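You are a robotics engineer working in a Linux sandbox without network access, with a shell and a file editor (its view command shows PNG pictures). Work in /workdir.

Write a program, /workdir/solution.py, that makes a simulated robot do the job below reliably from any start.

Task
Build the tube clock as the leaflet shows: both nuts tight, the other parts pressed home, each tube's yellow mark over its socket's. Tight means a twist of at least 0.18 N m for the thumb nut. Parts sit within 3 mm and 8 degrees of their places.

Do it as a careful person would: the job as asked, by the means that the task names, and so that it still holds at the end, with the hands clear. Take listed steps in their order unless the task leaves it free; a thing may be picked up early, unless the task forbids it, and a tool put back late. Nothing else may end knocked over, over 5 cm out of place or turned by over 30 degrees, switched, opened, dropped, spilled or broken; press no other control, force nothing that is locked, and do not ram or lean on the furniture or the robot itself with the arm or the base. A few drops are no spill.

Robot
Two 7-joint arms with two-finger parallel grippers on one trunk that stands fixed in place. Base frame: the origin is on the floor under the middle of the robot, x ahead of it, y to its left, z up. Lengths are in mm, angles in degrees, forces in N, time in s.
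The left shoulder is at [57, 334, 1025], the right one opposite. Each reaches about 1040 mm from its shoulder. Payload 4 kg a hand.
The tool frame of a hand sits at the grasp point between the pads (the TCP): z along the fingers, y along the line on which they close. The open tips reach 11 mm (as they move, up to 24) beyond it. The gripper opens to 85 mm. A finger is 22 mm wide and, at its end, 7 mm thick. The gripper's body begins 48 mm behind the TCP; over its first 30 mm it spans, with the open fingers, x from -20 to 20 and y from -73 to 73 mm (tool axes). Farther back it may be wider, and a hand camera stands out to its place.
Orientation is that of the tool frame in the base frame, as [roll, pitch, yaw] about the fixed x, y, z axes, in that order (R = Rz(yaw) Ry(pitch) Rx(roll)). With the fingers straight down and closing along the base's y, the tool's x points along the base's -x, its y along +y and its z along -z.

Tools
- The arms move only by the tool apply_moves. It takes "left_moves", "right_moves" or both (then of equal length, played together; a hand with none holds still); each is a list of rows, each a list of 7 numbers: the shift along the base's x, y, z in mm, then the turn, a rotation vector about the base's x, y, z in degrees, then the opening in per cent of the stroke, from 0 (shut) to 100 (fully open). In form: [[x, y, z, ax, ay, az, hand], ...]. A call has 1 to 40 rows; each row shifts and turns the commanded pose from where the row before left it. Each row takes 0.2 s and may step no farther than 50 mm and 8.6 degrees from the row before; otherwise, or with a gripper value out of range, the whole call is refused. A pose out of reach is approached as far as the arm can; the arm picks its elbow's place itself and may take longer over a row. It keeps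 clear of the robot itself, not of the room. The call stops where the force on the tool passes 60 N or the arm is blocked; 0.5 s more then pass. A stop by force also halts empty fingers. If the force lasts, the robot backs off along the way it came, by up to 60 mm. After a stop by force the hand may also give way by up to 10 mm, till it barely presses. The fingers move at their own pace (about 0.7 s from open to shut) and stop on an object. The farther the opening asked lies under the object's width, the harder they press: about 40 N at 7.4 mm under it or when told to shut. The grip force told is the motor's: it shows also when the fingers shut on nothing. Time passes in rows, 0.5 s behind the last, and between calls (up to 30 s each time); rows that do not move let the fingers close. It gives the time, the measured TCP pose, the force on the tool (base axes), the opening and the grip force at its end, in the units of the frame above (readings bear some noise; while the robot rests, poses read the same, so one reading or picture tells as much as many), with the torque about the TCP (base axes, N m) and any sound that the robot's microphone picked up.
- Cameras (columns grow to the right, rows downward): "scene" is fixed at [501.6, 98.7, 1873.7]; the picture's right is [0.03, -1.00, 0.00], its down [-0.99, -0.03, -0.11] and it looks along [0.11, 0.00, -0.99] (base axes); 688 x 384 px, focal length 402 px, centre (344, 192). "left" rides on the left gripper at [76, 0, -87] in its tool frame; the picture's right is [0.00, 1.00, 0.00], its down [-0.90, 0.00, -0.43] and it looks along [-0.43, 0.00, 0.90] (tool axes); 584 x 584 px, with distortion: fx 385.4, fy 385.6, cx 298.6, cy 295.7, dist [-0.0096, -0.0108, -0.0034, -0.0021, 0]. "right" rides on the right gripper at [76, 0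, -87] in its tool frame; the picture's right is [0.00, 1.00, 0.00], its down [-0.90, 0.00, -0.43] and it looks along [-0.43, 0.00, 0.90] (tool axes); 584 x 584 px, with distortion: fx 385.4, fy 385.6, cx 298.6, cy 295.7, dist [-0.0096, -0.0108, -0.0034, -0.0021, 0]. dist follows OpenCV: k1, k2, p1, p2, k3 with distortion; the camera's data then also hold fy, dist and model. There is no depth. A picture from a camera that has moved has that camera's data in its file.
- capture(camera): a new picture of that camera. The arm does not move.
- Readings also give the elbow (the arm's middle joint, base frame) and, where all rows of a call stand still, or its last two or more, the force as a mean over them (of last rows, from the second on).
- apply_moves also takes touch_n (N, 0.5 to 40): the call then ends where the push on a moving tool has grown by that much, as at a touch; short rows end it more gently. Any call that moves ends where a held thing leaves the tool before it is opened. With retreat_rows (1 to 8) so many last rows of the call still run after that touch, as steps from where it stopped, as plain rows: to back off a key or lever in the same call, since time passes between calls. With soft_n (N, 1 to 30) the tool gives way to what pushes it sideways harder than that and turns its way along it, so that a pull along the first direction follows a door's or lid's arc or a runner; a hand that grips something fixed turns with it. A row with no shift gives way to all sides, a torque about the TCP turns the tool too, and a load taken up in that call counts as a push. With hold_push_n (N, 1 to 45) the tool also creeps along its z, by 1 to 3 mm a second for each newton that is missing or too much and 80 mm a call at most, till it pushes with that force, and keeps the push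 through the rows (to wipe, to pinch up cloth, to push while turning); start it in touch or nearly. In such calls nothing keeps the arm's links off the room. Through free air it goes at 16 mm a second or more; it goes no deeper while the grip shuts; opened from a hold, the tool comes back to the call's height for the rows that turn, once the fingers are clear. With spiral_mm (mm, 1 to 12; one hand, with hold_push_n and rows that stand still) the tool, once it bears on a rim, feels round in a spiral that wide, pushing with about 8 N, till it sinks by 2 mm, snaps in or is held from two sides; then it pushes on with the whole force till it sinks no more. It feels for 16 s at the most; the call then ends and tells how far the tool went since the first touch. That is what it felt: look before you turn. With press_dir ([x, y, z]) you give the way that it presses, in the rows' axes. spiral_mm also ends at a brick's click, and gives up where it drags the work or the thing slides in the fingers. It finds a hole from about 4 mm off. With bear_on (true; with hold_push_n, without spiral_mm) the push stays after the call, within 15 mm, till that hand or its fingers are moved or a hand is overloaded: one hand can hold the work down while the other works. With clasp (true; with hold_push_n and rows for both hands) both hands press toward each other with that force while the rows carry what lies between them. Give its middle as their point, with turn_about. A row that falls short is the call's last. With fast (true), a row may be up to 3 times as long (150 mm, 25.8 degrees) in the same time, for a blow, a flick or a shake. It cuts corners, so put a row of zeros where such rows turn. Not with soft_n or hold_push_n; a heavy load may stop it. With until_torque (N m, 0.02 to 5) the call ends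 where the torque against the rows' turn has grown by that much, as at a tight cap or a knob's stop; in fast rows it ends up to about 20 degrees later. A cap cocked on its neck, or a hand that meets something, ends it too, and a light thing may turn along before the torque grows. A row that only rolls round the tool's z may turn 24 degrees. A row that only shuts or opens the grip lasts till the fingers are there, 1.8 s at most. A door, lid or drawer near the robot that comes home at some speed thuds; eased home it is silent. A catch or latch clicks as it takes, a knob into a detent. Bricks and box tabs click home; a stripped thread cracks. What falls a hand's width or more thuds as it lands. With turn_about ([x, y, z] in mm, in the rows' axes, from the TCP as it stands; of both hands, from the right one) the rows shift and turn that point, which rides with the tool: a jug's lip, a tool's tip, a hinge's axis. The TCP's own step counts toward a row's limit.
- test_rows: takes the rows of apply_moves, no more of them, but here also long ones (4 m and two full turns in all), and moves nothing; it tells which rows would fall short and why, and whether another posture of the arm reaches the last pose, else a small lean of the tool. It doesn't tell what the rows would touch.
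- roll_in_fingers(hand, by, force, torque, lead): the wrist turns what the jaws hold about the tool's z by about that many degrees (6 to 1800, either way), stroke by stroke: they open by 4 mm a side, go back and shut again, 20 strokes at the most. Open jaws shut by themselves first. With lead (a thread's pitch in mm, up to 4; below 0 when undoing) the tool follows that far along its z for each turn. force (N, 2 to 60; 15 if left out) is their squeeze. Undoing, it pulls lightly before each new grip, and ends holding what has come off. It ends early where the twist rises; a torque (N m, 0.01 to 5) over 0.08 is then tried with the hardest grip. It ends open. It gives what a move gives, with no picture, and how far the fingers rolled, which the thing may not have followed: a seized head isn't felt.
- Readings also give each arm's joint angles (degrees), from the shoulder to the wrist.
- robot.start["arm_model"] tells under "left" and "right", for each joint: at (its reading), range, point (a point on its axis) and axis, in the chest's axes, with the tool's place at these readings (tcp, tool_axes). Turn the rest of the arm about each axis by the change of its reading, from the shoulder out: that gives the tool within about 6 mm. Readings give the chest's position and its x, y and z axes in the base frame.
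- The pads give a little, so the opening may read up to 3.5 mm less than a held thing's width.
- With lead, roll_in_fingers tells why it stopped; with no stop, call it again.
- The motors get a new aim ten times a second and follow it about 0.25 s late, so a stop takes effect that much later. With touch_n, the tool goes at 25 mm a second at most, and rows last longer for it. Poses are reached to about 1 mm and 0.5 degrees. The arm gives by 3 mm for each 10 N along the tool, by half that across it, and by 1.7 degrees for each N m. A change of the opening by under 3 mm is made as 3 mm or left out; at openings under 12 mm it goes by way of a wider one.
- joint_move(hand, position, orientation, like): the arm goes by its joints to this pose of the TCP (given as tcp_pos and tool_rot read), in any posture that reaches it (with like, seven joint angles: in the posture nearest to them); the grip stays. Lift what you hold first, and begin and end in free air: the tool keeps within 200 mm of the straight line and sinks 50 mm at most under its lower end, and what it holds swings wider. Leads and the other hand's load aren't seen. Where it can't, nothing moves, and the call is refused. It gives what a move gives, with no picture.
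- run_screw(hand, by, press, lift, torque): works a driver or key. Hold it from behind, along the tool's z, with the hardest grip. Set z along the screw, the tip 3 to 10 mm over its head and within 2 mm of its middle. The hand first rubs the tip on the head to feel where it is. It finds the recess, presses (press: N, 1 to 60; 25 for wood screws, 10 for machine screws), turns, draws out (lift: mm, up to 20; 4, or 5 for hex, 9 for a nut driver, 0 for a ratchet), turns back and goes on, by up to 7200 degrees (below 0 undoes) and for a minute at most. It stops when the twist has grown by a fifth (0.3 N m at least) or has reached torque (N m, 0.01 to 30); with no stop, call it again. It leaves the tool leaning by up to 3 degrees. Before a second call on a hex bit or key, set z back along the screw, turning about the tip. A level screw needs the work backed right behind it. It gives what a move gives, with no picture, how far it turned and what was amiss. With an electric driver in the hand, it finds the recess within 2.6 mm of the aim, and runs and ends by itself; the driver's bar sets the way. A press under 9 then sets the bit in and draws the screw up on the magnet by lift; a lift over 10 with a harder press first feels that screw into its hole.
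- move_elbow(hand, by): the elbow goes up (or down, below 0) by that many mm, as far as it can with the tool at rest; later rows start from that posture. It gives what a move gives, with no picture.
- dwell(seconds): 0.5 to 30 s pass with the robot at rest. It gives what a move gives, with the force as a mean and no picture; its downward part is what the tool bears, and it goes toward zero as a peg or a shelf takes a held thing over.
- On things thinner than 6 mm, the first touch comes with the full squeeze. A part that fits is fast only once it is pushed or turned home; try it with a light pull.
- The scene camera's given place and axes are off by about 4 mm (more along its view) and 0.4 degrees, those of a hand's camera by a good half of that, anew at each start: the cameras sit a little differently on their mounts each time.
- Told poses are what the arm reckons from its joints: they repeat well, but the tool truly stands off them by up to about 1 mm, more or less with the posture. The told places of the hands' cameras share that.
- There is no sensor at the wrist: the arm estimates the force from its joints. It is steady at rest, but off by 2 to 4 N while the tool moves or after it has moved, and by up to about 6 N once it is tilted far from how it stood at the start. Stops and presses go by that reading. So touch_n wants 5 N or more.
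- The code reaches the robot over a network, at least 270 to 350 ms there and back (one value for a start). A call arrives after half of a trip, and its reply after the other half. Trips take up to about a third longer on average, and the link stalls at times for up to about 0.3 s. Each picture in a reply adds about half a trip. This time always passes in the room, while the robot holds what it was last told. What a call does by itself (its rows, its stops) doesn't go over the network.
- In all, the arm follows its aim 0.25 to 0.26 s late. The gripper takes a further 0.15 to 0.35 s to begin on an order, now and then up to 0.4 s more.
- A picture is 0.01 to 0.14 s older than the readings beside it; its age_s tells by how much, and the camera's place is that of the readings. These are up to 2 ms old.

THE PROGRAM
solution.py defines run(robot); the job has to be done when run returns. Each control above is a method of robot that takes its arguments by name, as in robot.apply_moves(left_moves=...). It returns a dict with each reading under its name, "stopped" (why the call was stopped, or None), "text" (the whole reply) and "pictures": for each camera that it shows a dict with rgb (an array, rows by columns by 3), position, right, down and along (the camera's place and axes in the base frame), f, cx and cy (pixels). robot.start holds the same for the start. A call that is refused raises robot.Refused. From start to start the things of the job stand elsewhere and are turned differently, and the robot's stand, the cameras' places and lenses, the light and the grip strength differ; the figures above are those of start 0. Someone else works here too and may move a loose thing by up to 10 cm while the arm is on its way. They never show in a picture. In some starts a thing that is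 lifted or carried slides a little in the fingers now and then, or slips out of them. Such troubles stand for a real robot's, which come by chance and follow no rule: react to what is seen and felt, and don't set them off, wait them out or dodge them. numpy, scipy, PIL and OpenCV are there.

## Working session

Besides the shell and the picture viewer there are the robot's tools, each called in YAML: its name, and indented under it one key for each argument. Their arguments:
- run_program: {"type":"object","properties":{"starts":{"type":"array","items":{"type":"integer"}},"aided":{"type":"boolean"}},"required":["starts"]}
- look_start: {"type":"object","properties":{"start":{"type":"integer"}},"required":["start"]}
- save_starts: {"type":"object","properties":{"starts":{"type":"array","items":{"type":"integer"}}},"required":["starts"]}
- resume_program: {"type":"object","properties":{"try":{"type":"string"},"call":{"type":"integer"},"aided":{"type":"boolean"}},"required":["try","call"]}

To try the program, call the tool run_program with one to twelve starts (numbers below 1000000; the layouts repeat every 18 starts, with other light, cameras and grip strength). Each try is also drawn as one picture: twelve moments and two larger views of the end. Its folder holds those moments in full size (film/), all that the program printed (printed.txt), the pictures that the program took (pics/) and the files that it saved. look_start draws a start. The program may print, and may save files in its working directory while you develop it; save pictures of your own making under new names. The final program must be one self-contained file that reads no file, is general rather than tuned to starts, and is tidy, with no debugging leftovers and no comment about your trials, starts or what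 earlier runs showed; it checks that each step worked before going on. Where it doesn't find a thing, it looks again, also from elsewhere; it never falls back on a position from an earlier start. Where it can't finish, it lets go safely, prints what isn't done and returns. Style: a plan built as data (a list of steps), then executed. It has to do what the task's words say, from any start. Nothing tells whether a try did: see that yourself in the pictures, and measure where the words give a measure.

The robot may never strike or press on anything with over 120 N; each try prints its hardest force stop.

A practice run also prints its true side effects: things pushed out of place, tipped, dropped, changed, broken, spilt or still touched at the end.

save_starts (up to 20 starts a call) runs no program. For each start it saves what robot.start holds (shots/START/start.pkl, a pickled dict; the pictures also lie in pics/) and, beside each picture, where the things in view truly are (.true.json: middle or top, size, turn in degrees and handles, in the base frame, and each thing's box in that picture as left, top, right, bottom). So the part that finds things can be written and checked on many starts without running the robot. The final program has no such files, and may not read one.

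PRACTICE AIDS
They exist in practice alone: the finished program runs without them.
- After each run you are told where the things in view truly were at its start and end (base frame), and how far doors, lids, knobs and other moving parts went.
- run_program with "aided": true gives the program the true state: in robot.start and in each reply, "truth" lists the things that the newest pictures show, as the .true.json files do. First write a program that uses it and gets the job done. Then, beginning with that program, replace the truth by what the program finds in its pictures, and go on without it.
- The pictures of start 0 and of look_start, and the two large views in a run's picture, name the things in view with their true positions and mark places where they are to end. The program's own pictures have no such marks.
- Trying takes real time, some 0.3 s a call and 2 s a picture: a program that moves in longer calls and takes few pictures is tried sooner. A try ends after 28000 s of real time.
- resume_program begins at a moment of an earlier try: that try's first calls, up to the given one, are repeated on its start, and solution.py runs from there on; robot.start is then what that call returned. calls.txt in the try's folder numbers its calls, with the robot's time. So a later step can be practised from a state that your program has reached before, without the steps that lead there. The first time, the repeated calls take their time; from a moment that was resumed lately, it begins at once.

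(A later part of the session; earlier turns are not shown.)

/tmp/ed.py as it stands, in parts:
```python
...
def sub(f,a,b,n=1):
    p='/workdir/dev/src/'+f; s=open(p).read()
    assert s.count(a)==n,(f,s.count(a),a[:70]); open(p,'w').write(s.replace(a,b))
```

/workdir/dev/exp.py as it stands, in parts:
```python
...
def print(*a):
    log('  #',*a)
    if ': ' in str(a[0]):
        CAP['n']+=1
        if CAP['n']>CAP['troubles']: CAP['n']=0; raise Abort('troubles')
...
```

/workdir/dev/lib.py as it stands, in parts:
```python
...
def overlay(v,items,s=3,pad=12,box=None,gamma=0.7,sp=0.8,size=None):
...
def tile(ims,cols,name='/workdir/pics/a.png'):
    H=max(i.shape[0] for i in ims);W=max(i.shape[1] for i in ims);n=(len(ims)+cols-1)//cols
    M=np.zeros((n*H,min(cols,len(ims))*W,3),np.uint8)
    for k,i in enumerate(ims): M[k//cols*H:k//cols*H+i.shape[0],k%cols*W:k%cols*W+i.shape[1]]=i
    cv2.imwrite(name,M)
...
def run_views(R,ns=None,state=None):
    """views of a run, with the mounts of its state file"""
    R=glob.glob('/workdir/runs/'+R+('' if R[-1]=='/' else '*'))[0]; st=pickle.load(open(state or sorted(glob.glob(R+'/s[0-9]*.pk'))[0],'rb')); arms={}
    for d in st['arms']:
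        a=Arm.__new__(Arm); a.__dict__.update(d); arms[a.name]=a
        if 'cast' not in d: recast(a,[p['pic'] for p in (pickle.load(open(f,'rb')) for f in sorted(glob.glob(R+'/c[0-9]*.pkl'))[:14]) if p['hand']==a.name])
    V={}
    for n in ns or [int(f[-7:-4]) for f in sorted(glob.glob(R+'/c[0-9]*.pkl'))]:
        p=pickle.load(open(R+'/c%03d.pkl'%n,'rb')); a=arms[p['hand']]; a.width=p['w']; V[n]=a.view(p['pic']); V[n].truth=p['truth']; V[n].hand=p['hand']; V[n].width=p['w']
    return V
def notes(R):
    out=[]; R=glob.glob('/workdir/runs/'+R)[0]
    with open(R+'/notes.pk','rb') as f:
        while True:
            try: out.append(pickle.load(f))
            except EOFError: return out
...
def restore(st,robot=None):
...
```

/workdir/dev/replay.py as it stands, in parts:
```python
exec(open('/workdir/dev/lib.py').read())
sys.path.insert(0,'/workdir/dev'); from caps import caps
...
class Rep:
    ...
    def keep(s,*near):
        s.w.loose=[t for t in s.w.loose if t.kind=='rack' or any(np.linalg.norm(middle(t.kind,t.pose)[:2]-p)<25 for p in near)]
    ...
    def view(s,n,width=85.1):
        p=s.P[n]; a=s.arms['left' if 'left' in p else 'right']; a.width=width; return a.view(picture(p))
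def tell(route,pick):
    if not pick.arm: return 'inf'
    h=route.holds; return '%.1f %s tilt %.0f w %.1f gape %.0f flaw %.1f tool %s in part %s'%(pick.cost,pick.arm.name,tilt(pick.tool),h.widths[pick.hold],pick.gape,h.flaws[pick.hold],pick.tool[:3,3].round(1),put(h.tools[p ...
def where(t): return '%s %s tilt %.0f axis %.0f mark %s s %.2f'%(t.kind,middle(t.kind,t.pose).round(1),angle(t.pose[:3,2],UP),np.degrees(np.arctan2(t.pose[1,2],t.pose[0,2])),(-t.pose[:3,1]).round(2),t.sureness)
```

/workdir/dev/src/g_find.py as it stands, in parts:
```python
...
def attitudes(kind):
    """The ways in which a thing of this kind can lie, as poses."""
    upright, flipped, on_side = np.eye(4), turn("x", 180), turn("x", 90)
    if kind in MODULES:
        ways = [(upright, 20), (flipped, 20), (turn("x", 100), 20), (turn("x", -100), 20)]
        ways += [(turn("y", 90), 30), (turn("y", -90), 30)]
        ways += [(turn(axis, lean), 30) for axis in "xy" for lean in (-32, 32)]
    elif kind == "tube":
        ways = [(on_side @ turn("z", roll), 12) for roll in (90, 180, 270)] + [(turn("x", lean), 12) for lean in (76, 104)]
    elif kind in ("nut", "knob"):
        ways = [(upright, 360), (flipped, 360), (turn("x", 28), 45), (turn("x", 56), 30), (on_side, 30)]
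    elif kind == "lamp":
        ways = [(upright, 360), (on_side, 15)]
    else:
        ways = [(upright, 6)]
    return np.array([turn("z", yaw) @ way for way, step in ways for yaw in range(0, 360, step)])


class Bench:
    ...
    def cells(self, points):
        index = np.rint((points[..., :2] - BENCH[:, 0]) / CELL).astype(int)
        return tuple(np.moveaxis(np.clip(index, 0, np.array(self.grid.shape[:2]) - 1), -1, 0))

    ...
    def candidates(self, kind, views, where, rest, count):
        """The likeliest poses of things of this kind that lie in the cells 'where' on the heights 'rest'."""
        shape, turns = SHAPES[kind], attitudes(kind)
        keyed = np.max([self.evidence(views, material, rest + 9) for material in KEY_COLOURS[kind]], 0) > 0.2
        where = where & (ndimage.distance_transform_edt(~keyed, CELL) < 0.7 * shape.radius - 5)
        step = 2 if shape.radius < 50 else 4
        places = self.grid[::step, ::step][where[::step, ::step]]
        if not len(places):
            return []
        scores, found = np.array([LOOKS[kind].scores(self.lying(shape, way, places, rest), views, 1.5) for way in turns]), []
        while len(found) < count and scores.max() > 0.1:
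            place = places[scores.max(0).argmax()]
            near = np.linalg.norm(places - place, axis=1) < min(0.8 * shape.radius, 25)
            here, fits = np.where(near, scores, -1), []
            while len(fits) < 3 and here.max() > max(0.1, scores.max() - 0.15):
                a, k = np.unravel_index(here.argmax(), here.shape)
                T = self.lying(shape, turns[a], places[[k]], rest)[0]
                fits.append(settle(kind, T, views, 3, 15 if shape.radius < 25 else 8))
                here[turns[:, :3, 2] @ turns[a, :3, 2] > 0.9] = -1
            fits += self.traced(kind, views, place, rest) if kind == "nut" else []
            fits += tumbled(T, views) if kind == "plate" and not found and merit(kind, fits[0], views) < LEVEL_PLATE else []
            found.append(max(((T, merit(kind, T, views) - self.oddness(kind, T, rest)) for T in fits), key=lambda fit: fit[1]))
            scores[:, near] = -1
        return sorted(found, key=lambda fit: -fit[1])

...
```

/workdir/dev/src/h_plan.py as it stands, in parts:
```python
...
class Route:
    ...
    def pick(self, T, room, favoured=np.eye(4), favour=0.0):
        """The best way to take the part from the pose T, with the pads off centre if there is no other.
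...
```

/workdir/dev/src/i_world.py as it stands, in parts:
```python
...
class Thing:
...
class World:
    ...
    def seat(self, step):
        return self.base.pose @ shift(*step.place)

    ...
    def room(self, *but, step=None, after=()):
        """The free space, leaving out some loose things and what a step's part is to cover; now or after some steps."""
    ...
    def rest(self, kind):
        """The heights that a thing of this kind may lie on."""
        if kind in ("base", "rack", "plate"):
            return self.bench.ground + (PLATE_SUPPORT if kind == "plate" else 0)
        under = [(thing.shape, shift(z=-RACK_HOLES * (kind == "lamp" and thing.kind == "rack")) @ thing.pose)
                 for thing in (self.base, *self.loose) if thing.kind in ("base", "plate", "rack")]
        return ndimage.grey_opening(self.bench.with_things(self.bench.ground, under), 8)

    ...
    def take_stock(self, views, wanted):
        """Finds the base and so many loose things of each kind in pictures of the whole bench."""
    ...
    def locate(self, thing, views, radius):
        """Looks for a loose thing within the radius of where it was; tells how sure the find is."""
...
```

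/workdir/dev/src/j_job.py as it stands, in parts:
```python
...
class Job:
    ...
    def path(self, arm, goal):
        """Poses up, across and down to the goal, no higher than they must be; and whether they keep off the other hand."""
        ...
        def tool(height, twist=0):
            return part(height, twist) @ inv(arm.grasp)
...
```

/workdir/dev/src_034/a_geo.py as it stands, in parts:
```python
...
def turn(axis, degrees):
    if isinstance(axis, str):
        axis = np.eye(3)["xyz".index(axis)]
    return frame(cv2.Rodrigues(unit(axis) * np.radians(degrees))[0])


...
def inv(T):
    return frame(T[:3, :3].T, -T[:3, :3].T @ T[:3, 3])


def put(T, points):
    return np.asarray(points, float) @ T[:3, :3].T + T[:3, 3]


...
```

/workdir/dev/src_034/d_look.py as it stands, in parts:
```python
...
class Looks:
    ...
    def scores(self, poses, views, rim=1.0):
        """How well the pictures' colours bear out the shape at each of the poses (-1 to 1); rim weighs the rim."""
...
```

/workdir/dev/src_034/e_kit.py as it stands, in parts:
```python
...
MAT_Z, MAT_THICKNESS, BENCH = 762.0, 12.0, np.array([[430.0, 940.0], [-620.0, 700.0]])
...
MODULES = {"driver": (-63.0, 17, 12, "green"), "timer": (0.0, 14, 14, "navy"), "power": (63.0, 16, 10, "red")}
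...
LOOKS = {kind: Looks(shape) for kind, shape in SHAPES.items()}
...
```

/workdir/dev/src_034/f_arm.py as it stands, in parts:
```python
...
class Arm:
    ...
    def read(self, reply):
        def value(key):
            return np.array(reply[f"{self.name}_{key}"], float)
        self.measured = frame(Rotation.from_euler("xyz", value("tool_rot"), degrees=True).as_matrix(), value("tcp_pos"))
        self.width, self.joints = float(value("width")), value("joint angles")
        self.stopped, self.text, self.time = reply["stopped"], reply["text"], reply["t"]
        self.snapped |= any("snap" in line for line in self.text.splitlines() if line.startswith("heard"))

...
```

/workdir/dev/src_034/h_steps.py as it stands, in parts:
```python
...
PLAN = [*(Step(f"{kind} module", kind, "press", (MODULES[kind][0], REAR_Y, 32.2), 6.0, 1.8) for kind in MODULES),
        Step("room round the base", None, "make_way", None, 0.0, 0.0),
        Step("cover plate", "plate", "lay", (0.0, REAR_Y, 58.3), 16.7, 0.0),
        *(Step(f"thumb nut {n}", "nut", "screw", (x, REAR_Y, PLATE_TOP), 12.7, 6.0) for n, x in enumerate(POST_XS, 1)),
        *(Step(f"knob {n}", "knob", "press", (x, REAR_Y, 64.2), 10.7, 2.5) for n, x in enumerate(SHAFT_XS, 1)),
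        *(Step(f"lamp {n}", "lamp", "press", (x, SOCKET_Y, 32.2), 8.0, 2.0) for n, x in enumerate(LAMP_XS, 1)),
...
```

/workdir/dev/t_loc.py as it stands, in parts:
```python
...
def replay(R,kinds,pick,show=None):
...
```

View /workdir/pics/b.png

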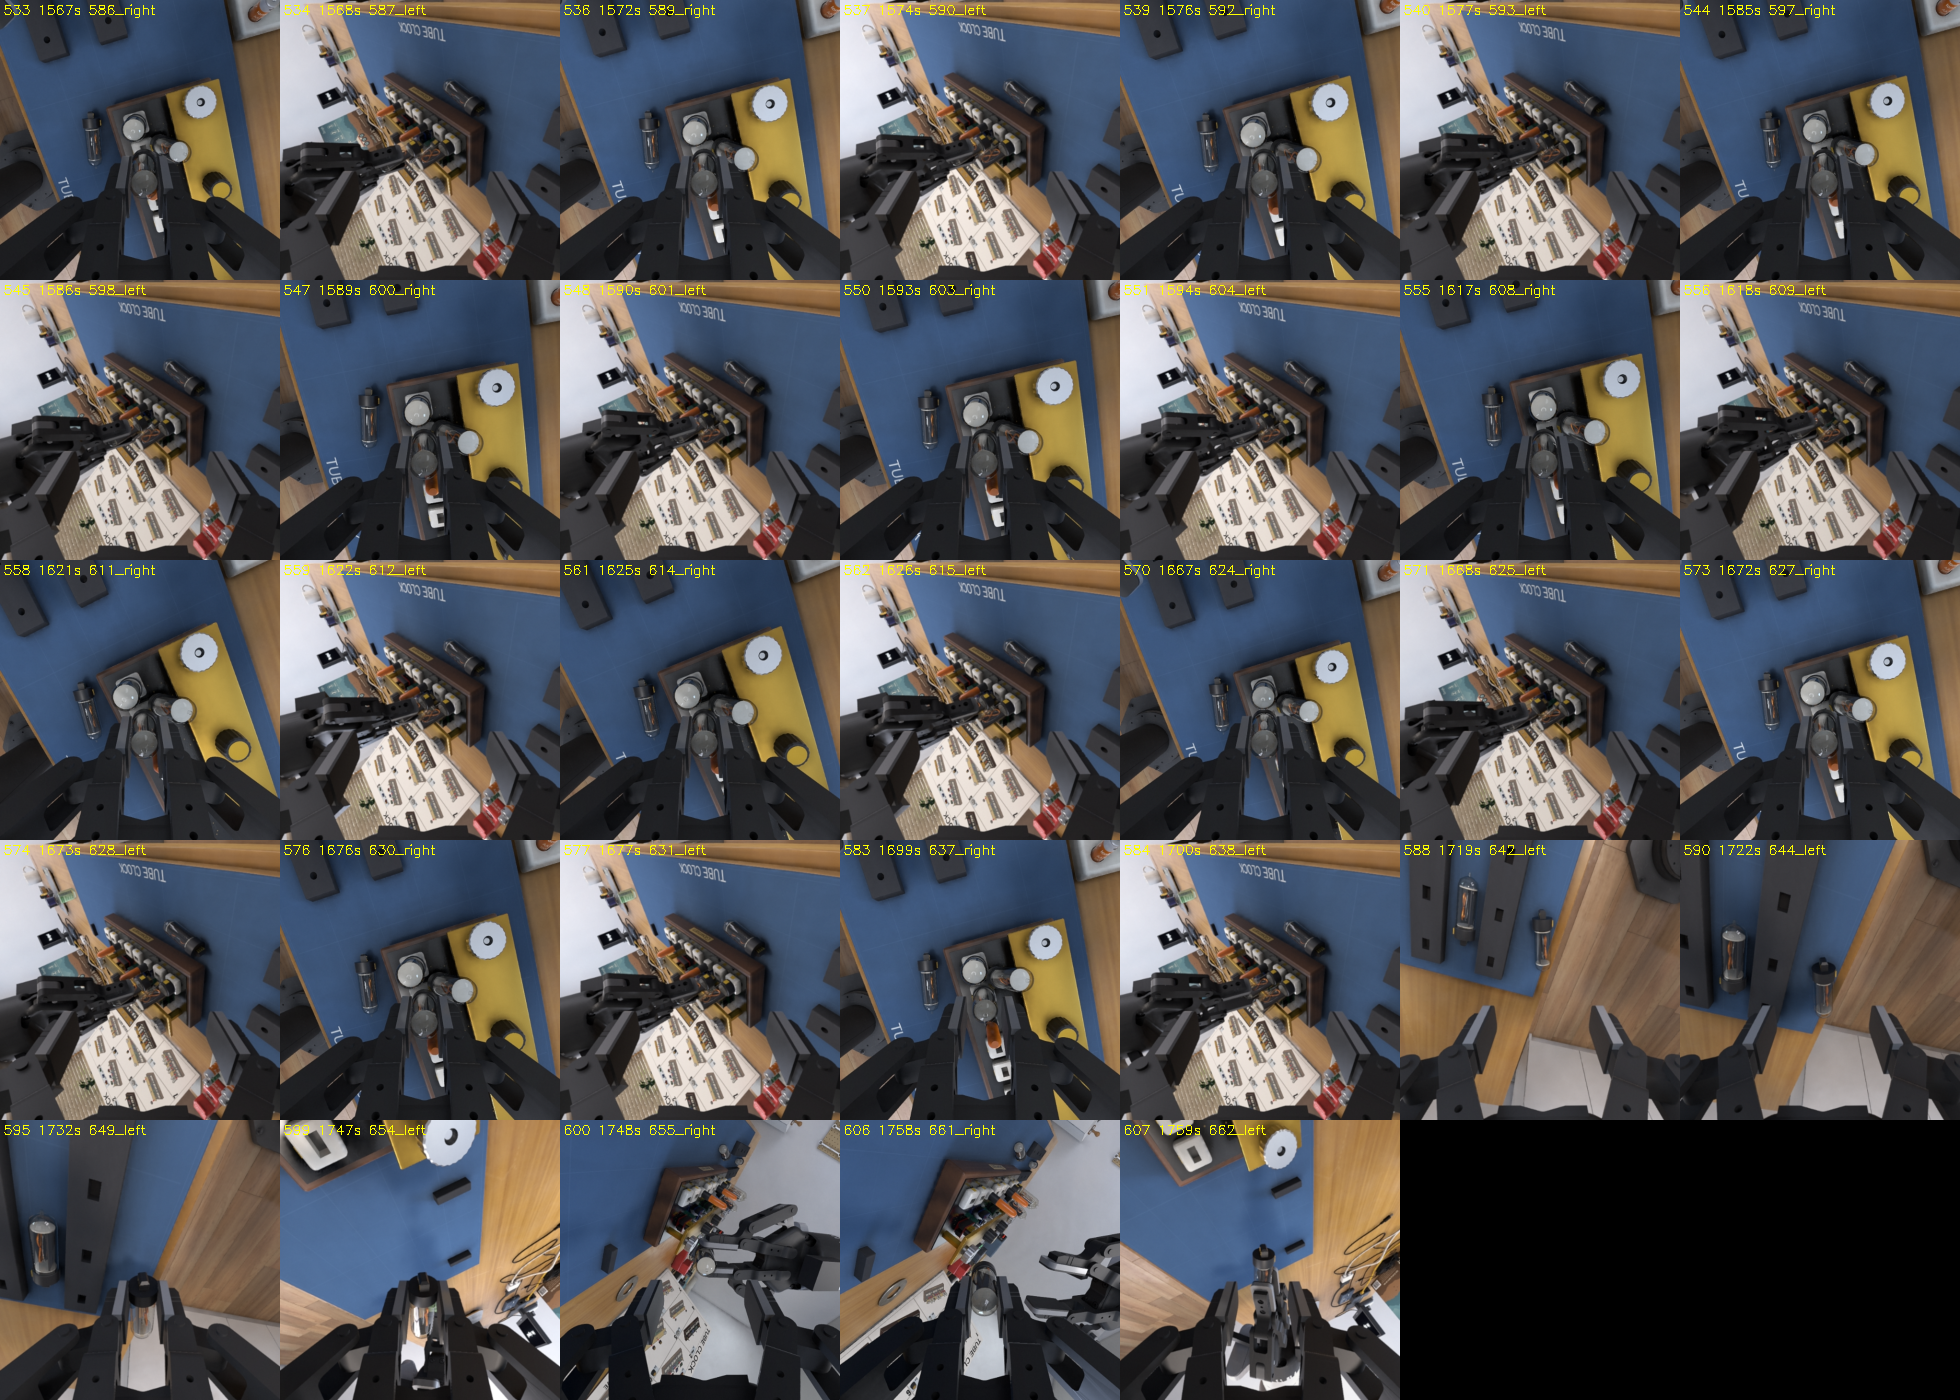

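View /workdir/pics/a.png

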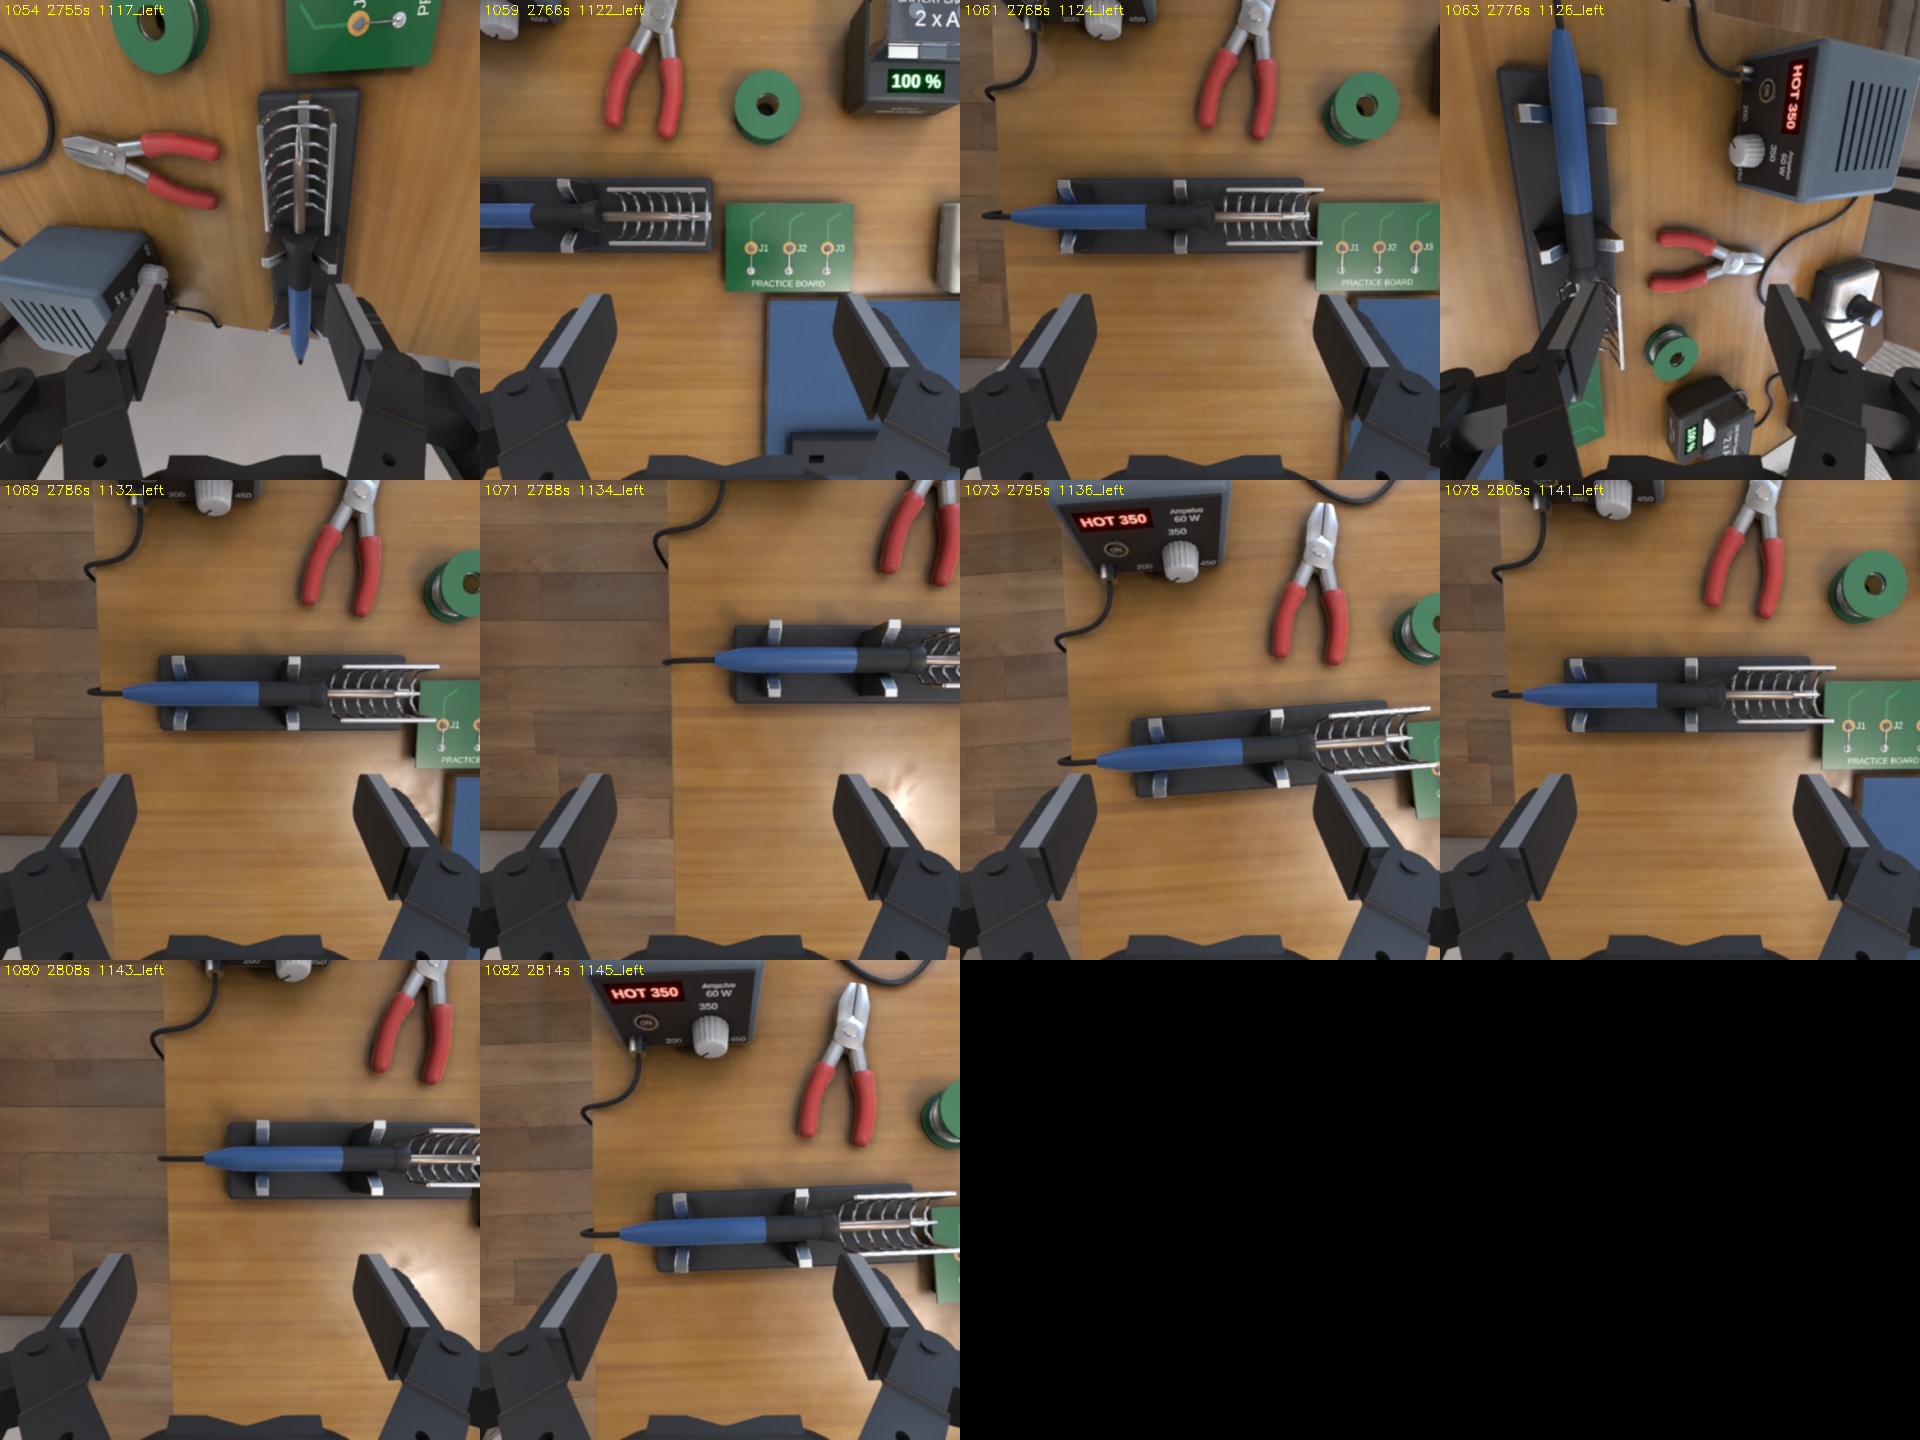

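```bash
cd /workdir; cp -r dev/src dev/src_036; cat > /tmp/e8.py <<'EOF'
exec(open('/tmp/ed.py').read())
sub('g_find.py','''[(turn("x", lean), 12) for lean in (76, 104)]
''','''[(turn("x", lean), 12) for lean in (76, 104)]
        ways += [(upright, 360), (turn("x", 13), 45), (turn("x", 26), 24), (turn("x", 42), 18), (turn("x", 59), 15)]
''')
sub('g_find.py','''for way in turns]), []
''','''for way in turns]), []
        if kind == "tube":
            scores[np.outer(turns[:, 2, 2] > 0.4, rest[self.cells(places)] < MAT_Z + 20)] = -1
''')
EOF
python3 /tmp/e8.py
cat > /tmp/r96.py <<'EOF'
exec(open('/workdir/dev/replay.py').read())
r=Rep('036_start96',12); w=r.w; r.keep((594,375),(512,384),(575,145),(731,275))
for s in w.seated: print(s.name,end=',')
route=r.job.route(PLAN[12]); ims=[]
for group in ([430,432],):
    t=Thing('tube',w.seat(PLAN[12])); w.loose.append(t); t0=time.time(); vs=[r.view(n) for n in group]
    t.pose,t.sureness=w.locate(t,vs,135); print(group,where(t),'%.0fs'%(time.time()-t0)); print(tell(route,route.pick(t.pose,w.room(t))))
    ims+=[overlay(v,[(t.shape,t.pose)],size=480,pad=50) for v in vs]; w.loose.remove(t)
vs=[r.view(n) for n in sorted(r.P) if 435<=n<=466]; t0=time.time()
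w.take_stock(vs,{'base':1,'rack':2,'tube':5}); print([where(t) for t in w.loose if t.kind=='tube'],time.time()-t0)
tile(ims,2)
EOF
cat > /tmp/spin.py <<'EOF'
exec(open('/workdir/dev/lib.py').read())
for R in sorted(glob.glob('/workdir/runs/031_start*'))+sorted(glob.glob('/workdir/runs/030_start*'))[:3]:
    if not os.path.exists(R+'/notes.pk'): continue
    N=[]; f=open(R+'/notes.pk','rb')
    while True:
        try: N.append(pickle.load(f))
        except EOFError: break
    S=sorted(glob.glob(R+'/s[0-9]*.pk')); job=restore(pickle.load(open(S[0],'rb'))); arms={a.name:a for a in job.arms}; out=[]
    for n in N:
        if n[1]=='grasp' and n[2] in MODULES:
            vs=[]
            for k,VT in n[5]:
                d=pickle.load(open(R+'/c%03d.pkl'%k,'rb')); a=arms[d['hand']]; a.width=d['w'] or 85; v=a.view(d['pic']); v.T=VT; vs.append(v)
            T=vs[0].tool@n[4]; s=LOOKS[n[2]].scores(np.array([T,T@turn('z',180)]),vs,0.3)
            out.append('%s%d%s %.2f'%(n[2][0],len(vs),'^' if max(put(inv(T),v.eye)[2] for v in vs)>30 else 'v',s[0]-s[1]))
    print(R[-11:],' '.join(out))
EOF
(timeout 200 python3 /tmp/r96.py > /tmp/r96.out 2>&1 &) ; timeout 100 python3 /tmp/spin.py; sleep 45; cat /tmp/r96.out
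```

```text
031_start59 d1^ 0.25 d2^ 0.25 d2^ 0.28 d2^ 0.35 t1^ 0.40 t1^ 0.38 t1^ 0.13 t1^ 0.11 t1^ 0.04 t2^ -0.00 t2^ 0.12 t2^ 0.07 t2^ 0.03 t2^ 0.08 t2^ 0.13 t2^ 0.14 p1v 0.48 p2^ 0.51 p2^ 0.12 p1^ 0.60 p1^ 0.41 p2^ 0.40 p2^ 0.44 p2^ 0.38
031_start62 d1^ 0.54 d2^ 0.54 d2^ 0.46 d2^ 0.47 t1^ 0.31 t2^ 0.26 t2^ 0.25 t2^ 0.23 p1^ 0.32 p1^ 0.33 p1^ 0.31 p2^ 0.19 p2^ 0.16 p2^ 0.09
031_start64 d1^ 0.31 d1^ 0.34 d1^ -0.03 d2^ 0.26 d2^ 0.28 d2^ 0.34 t1^ 0.13 t2^ 0.03 t2^ 0.06 t2^ 0.22 p1^ 0.41 p1^ 0.44 p1^ 0.49 p2^ 0.38 p2^ 0.41 p2^ 0.39
031_start67 d1^ 0.36 d1^ 0.41 d1^ 0.55 d2^ 0.50 d2^ 0.45 d2^ 0.46 t1^ 0.06 t2^ 0.11 t2^ -0.01 t2^ 0.01 p1^ 0.43 p2^ 0.29 p2^ 0.22 p2^ 0.17
031_start68 d1^ 0.18 d2^ 0.34 d2^ 0.29 d2^ 0.34 t1^ 0.38 t2^ 0.12 t2^ 0.21 t2^ 0.22 p1^ 0.25 p2^ 0.33 p2^ 0.21 p2^ 0.17
031_start69 d1^ 0.47 d1^ 0.48 d1^ 0.44 d2^ 0.46 d2^ 0.49 d2^ 0.46 t1^ 0.11 t1^ 0.07 t1^ 0.36 t2^ 0.23 t2^ 0.26 t2^ 0.21 p1^ 0.43 p2^ 0.36 p2^ 0.32 p2^ 0.33
030_start37 d1^ 0.51 d2^ 0.26 d2^ 0.28 d2^ 0.20 t1^ 0.07 t2^ -0.04 t2^ 0.10 t2^ 0.05 p1^ 0.42 p1^ 0.39 p1^ 0.29 p2^ 0.37 p2^ 0.23 p2^ 0.15
030_start40 d1^ 0.50 d2^ 0.47 d2^ 0.41 d2^ 0.42 d2^ 0.44 t1^ 0.35 t2^ 0.29 t2^ 0.22 t2^ 0.22 p1^ 0.17 p1^ 0.21 p1^ 0.18 p2^ 0.30 p2^ 0.20 p2^ 0.19
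030_start41 d1^ 0.28 d2^ 0.28 d2^ 0.34 d2^ 0.39 t1^ 0.03 t1^ 0.03 t1^ 0.07 t2^ 0.07 t2^ 0.11 t2^ 0.17 p1v 0.50 p2^ 0.49 p2^ 0.13 p2^ 0.44 p2^ 0.42 p2^ 0.48
```

```bash
cd /workdir; cat /tmp/r96.out; cat /tmp/r96.py; diff -r dev/src dev/src_036; wc -l dev/src/*
```

```text
exec(open('/workdir/dev/replay.py').read())
r=Rep('036_start96',12); w=r.w; r.keep((594,375),(512,384),(575,145),(731,275))
for s in w.seated: print(s.name,end=',')
route=r.job.route(PLAN[12]); ims=[]
for group in ([430,432],):
    t=Thing('tube',w.seat(PLAN[12])); w.loose.append(t); t0=time.time(); vs=[r.view(n) for n in group]
    t.pose,t.sureness=w.locate(t,vs,135); print(group,where(t),'%.0fs'%(time.time()-t0)); print(tell(route,route.pick(t.pose,w.room(t))))
    ims+=[overlay(v,[(t.shape,t.pose)],size=480,pad=50) for v in vs]; w.loose.remove(t)
vs=[r.view(n) for n in sorted(r.P) if 435<=n<=466]; t0=time.time()
w.take_stock(vs,{'base':1,'rack':2,'tube':5}); print([where(t) for t in w.loose if t.kind=='tube'],time.time()-t0)
tile(ims,2)
diff -r dev/src/g_find.py dev/src_036/g_find.py
20d19
<         ways += [(upright, 360), (turn("x", 13), 45), (turn("x", 26), 24), (turn("x", 42), 18), (turn("x", 59), 15)]
138,139d136
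<         if kind == "tube":
<             scores[np.outer(turns[:, 2, 2] > 0.4, rest[self.cells(places)] < MAT_Z + 20)] = -1
    13 dev/src/0_head.py
    76 dev/src/a_geo.py
    94 dev/src/b_shapes.py
    87 dev/src/c_view.py
   103 dev/src/d_fit.py
   150 dev/src/d_look.py
    89 dev/src/e_kit.py
   198 dev/src/f_arm.py
   328 dev/src/g_find.py
   426 dev/src/h_plan.py
    13 dev/src/h_steps.py
   154 dev/src/i_world.py
   588 dev/src/j_job.py
  2319 total
```

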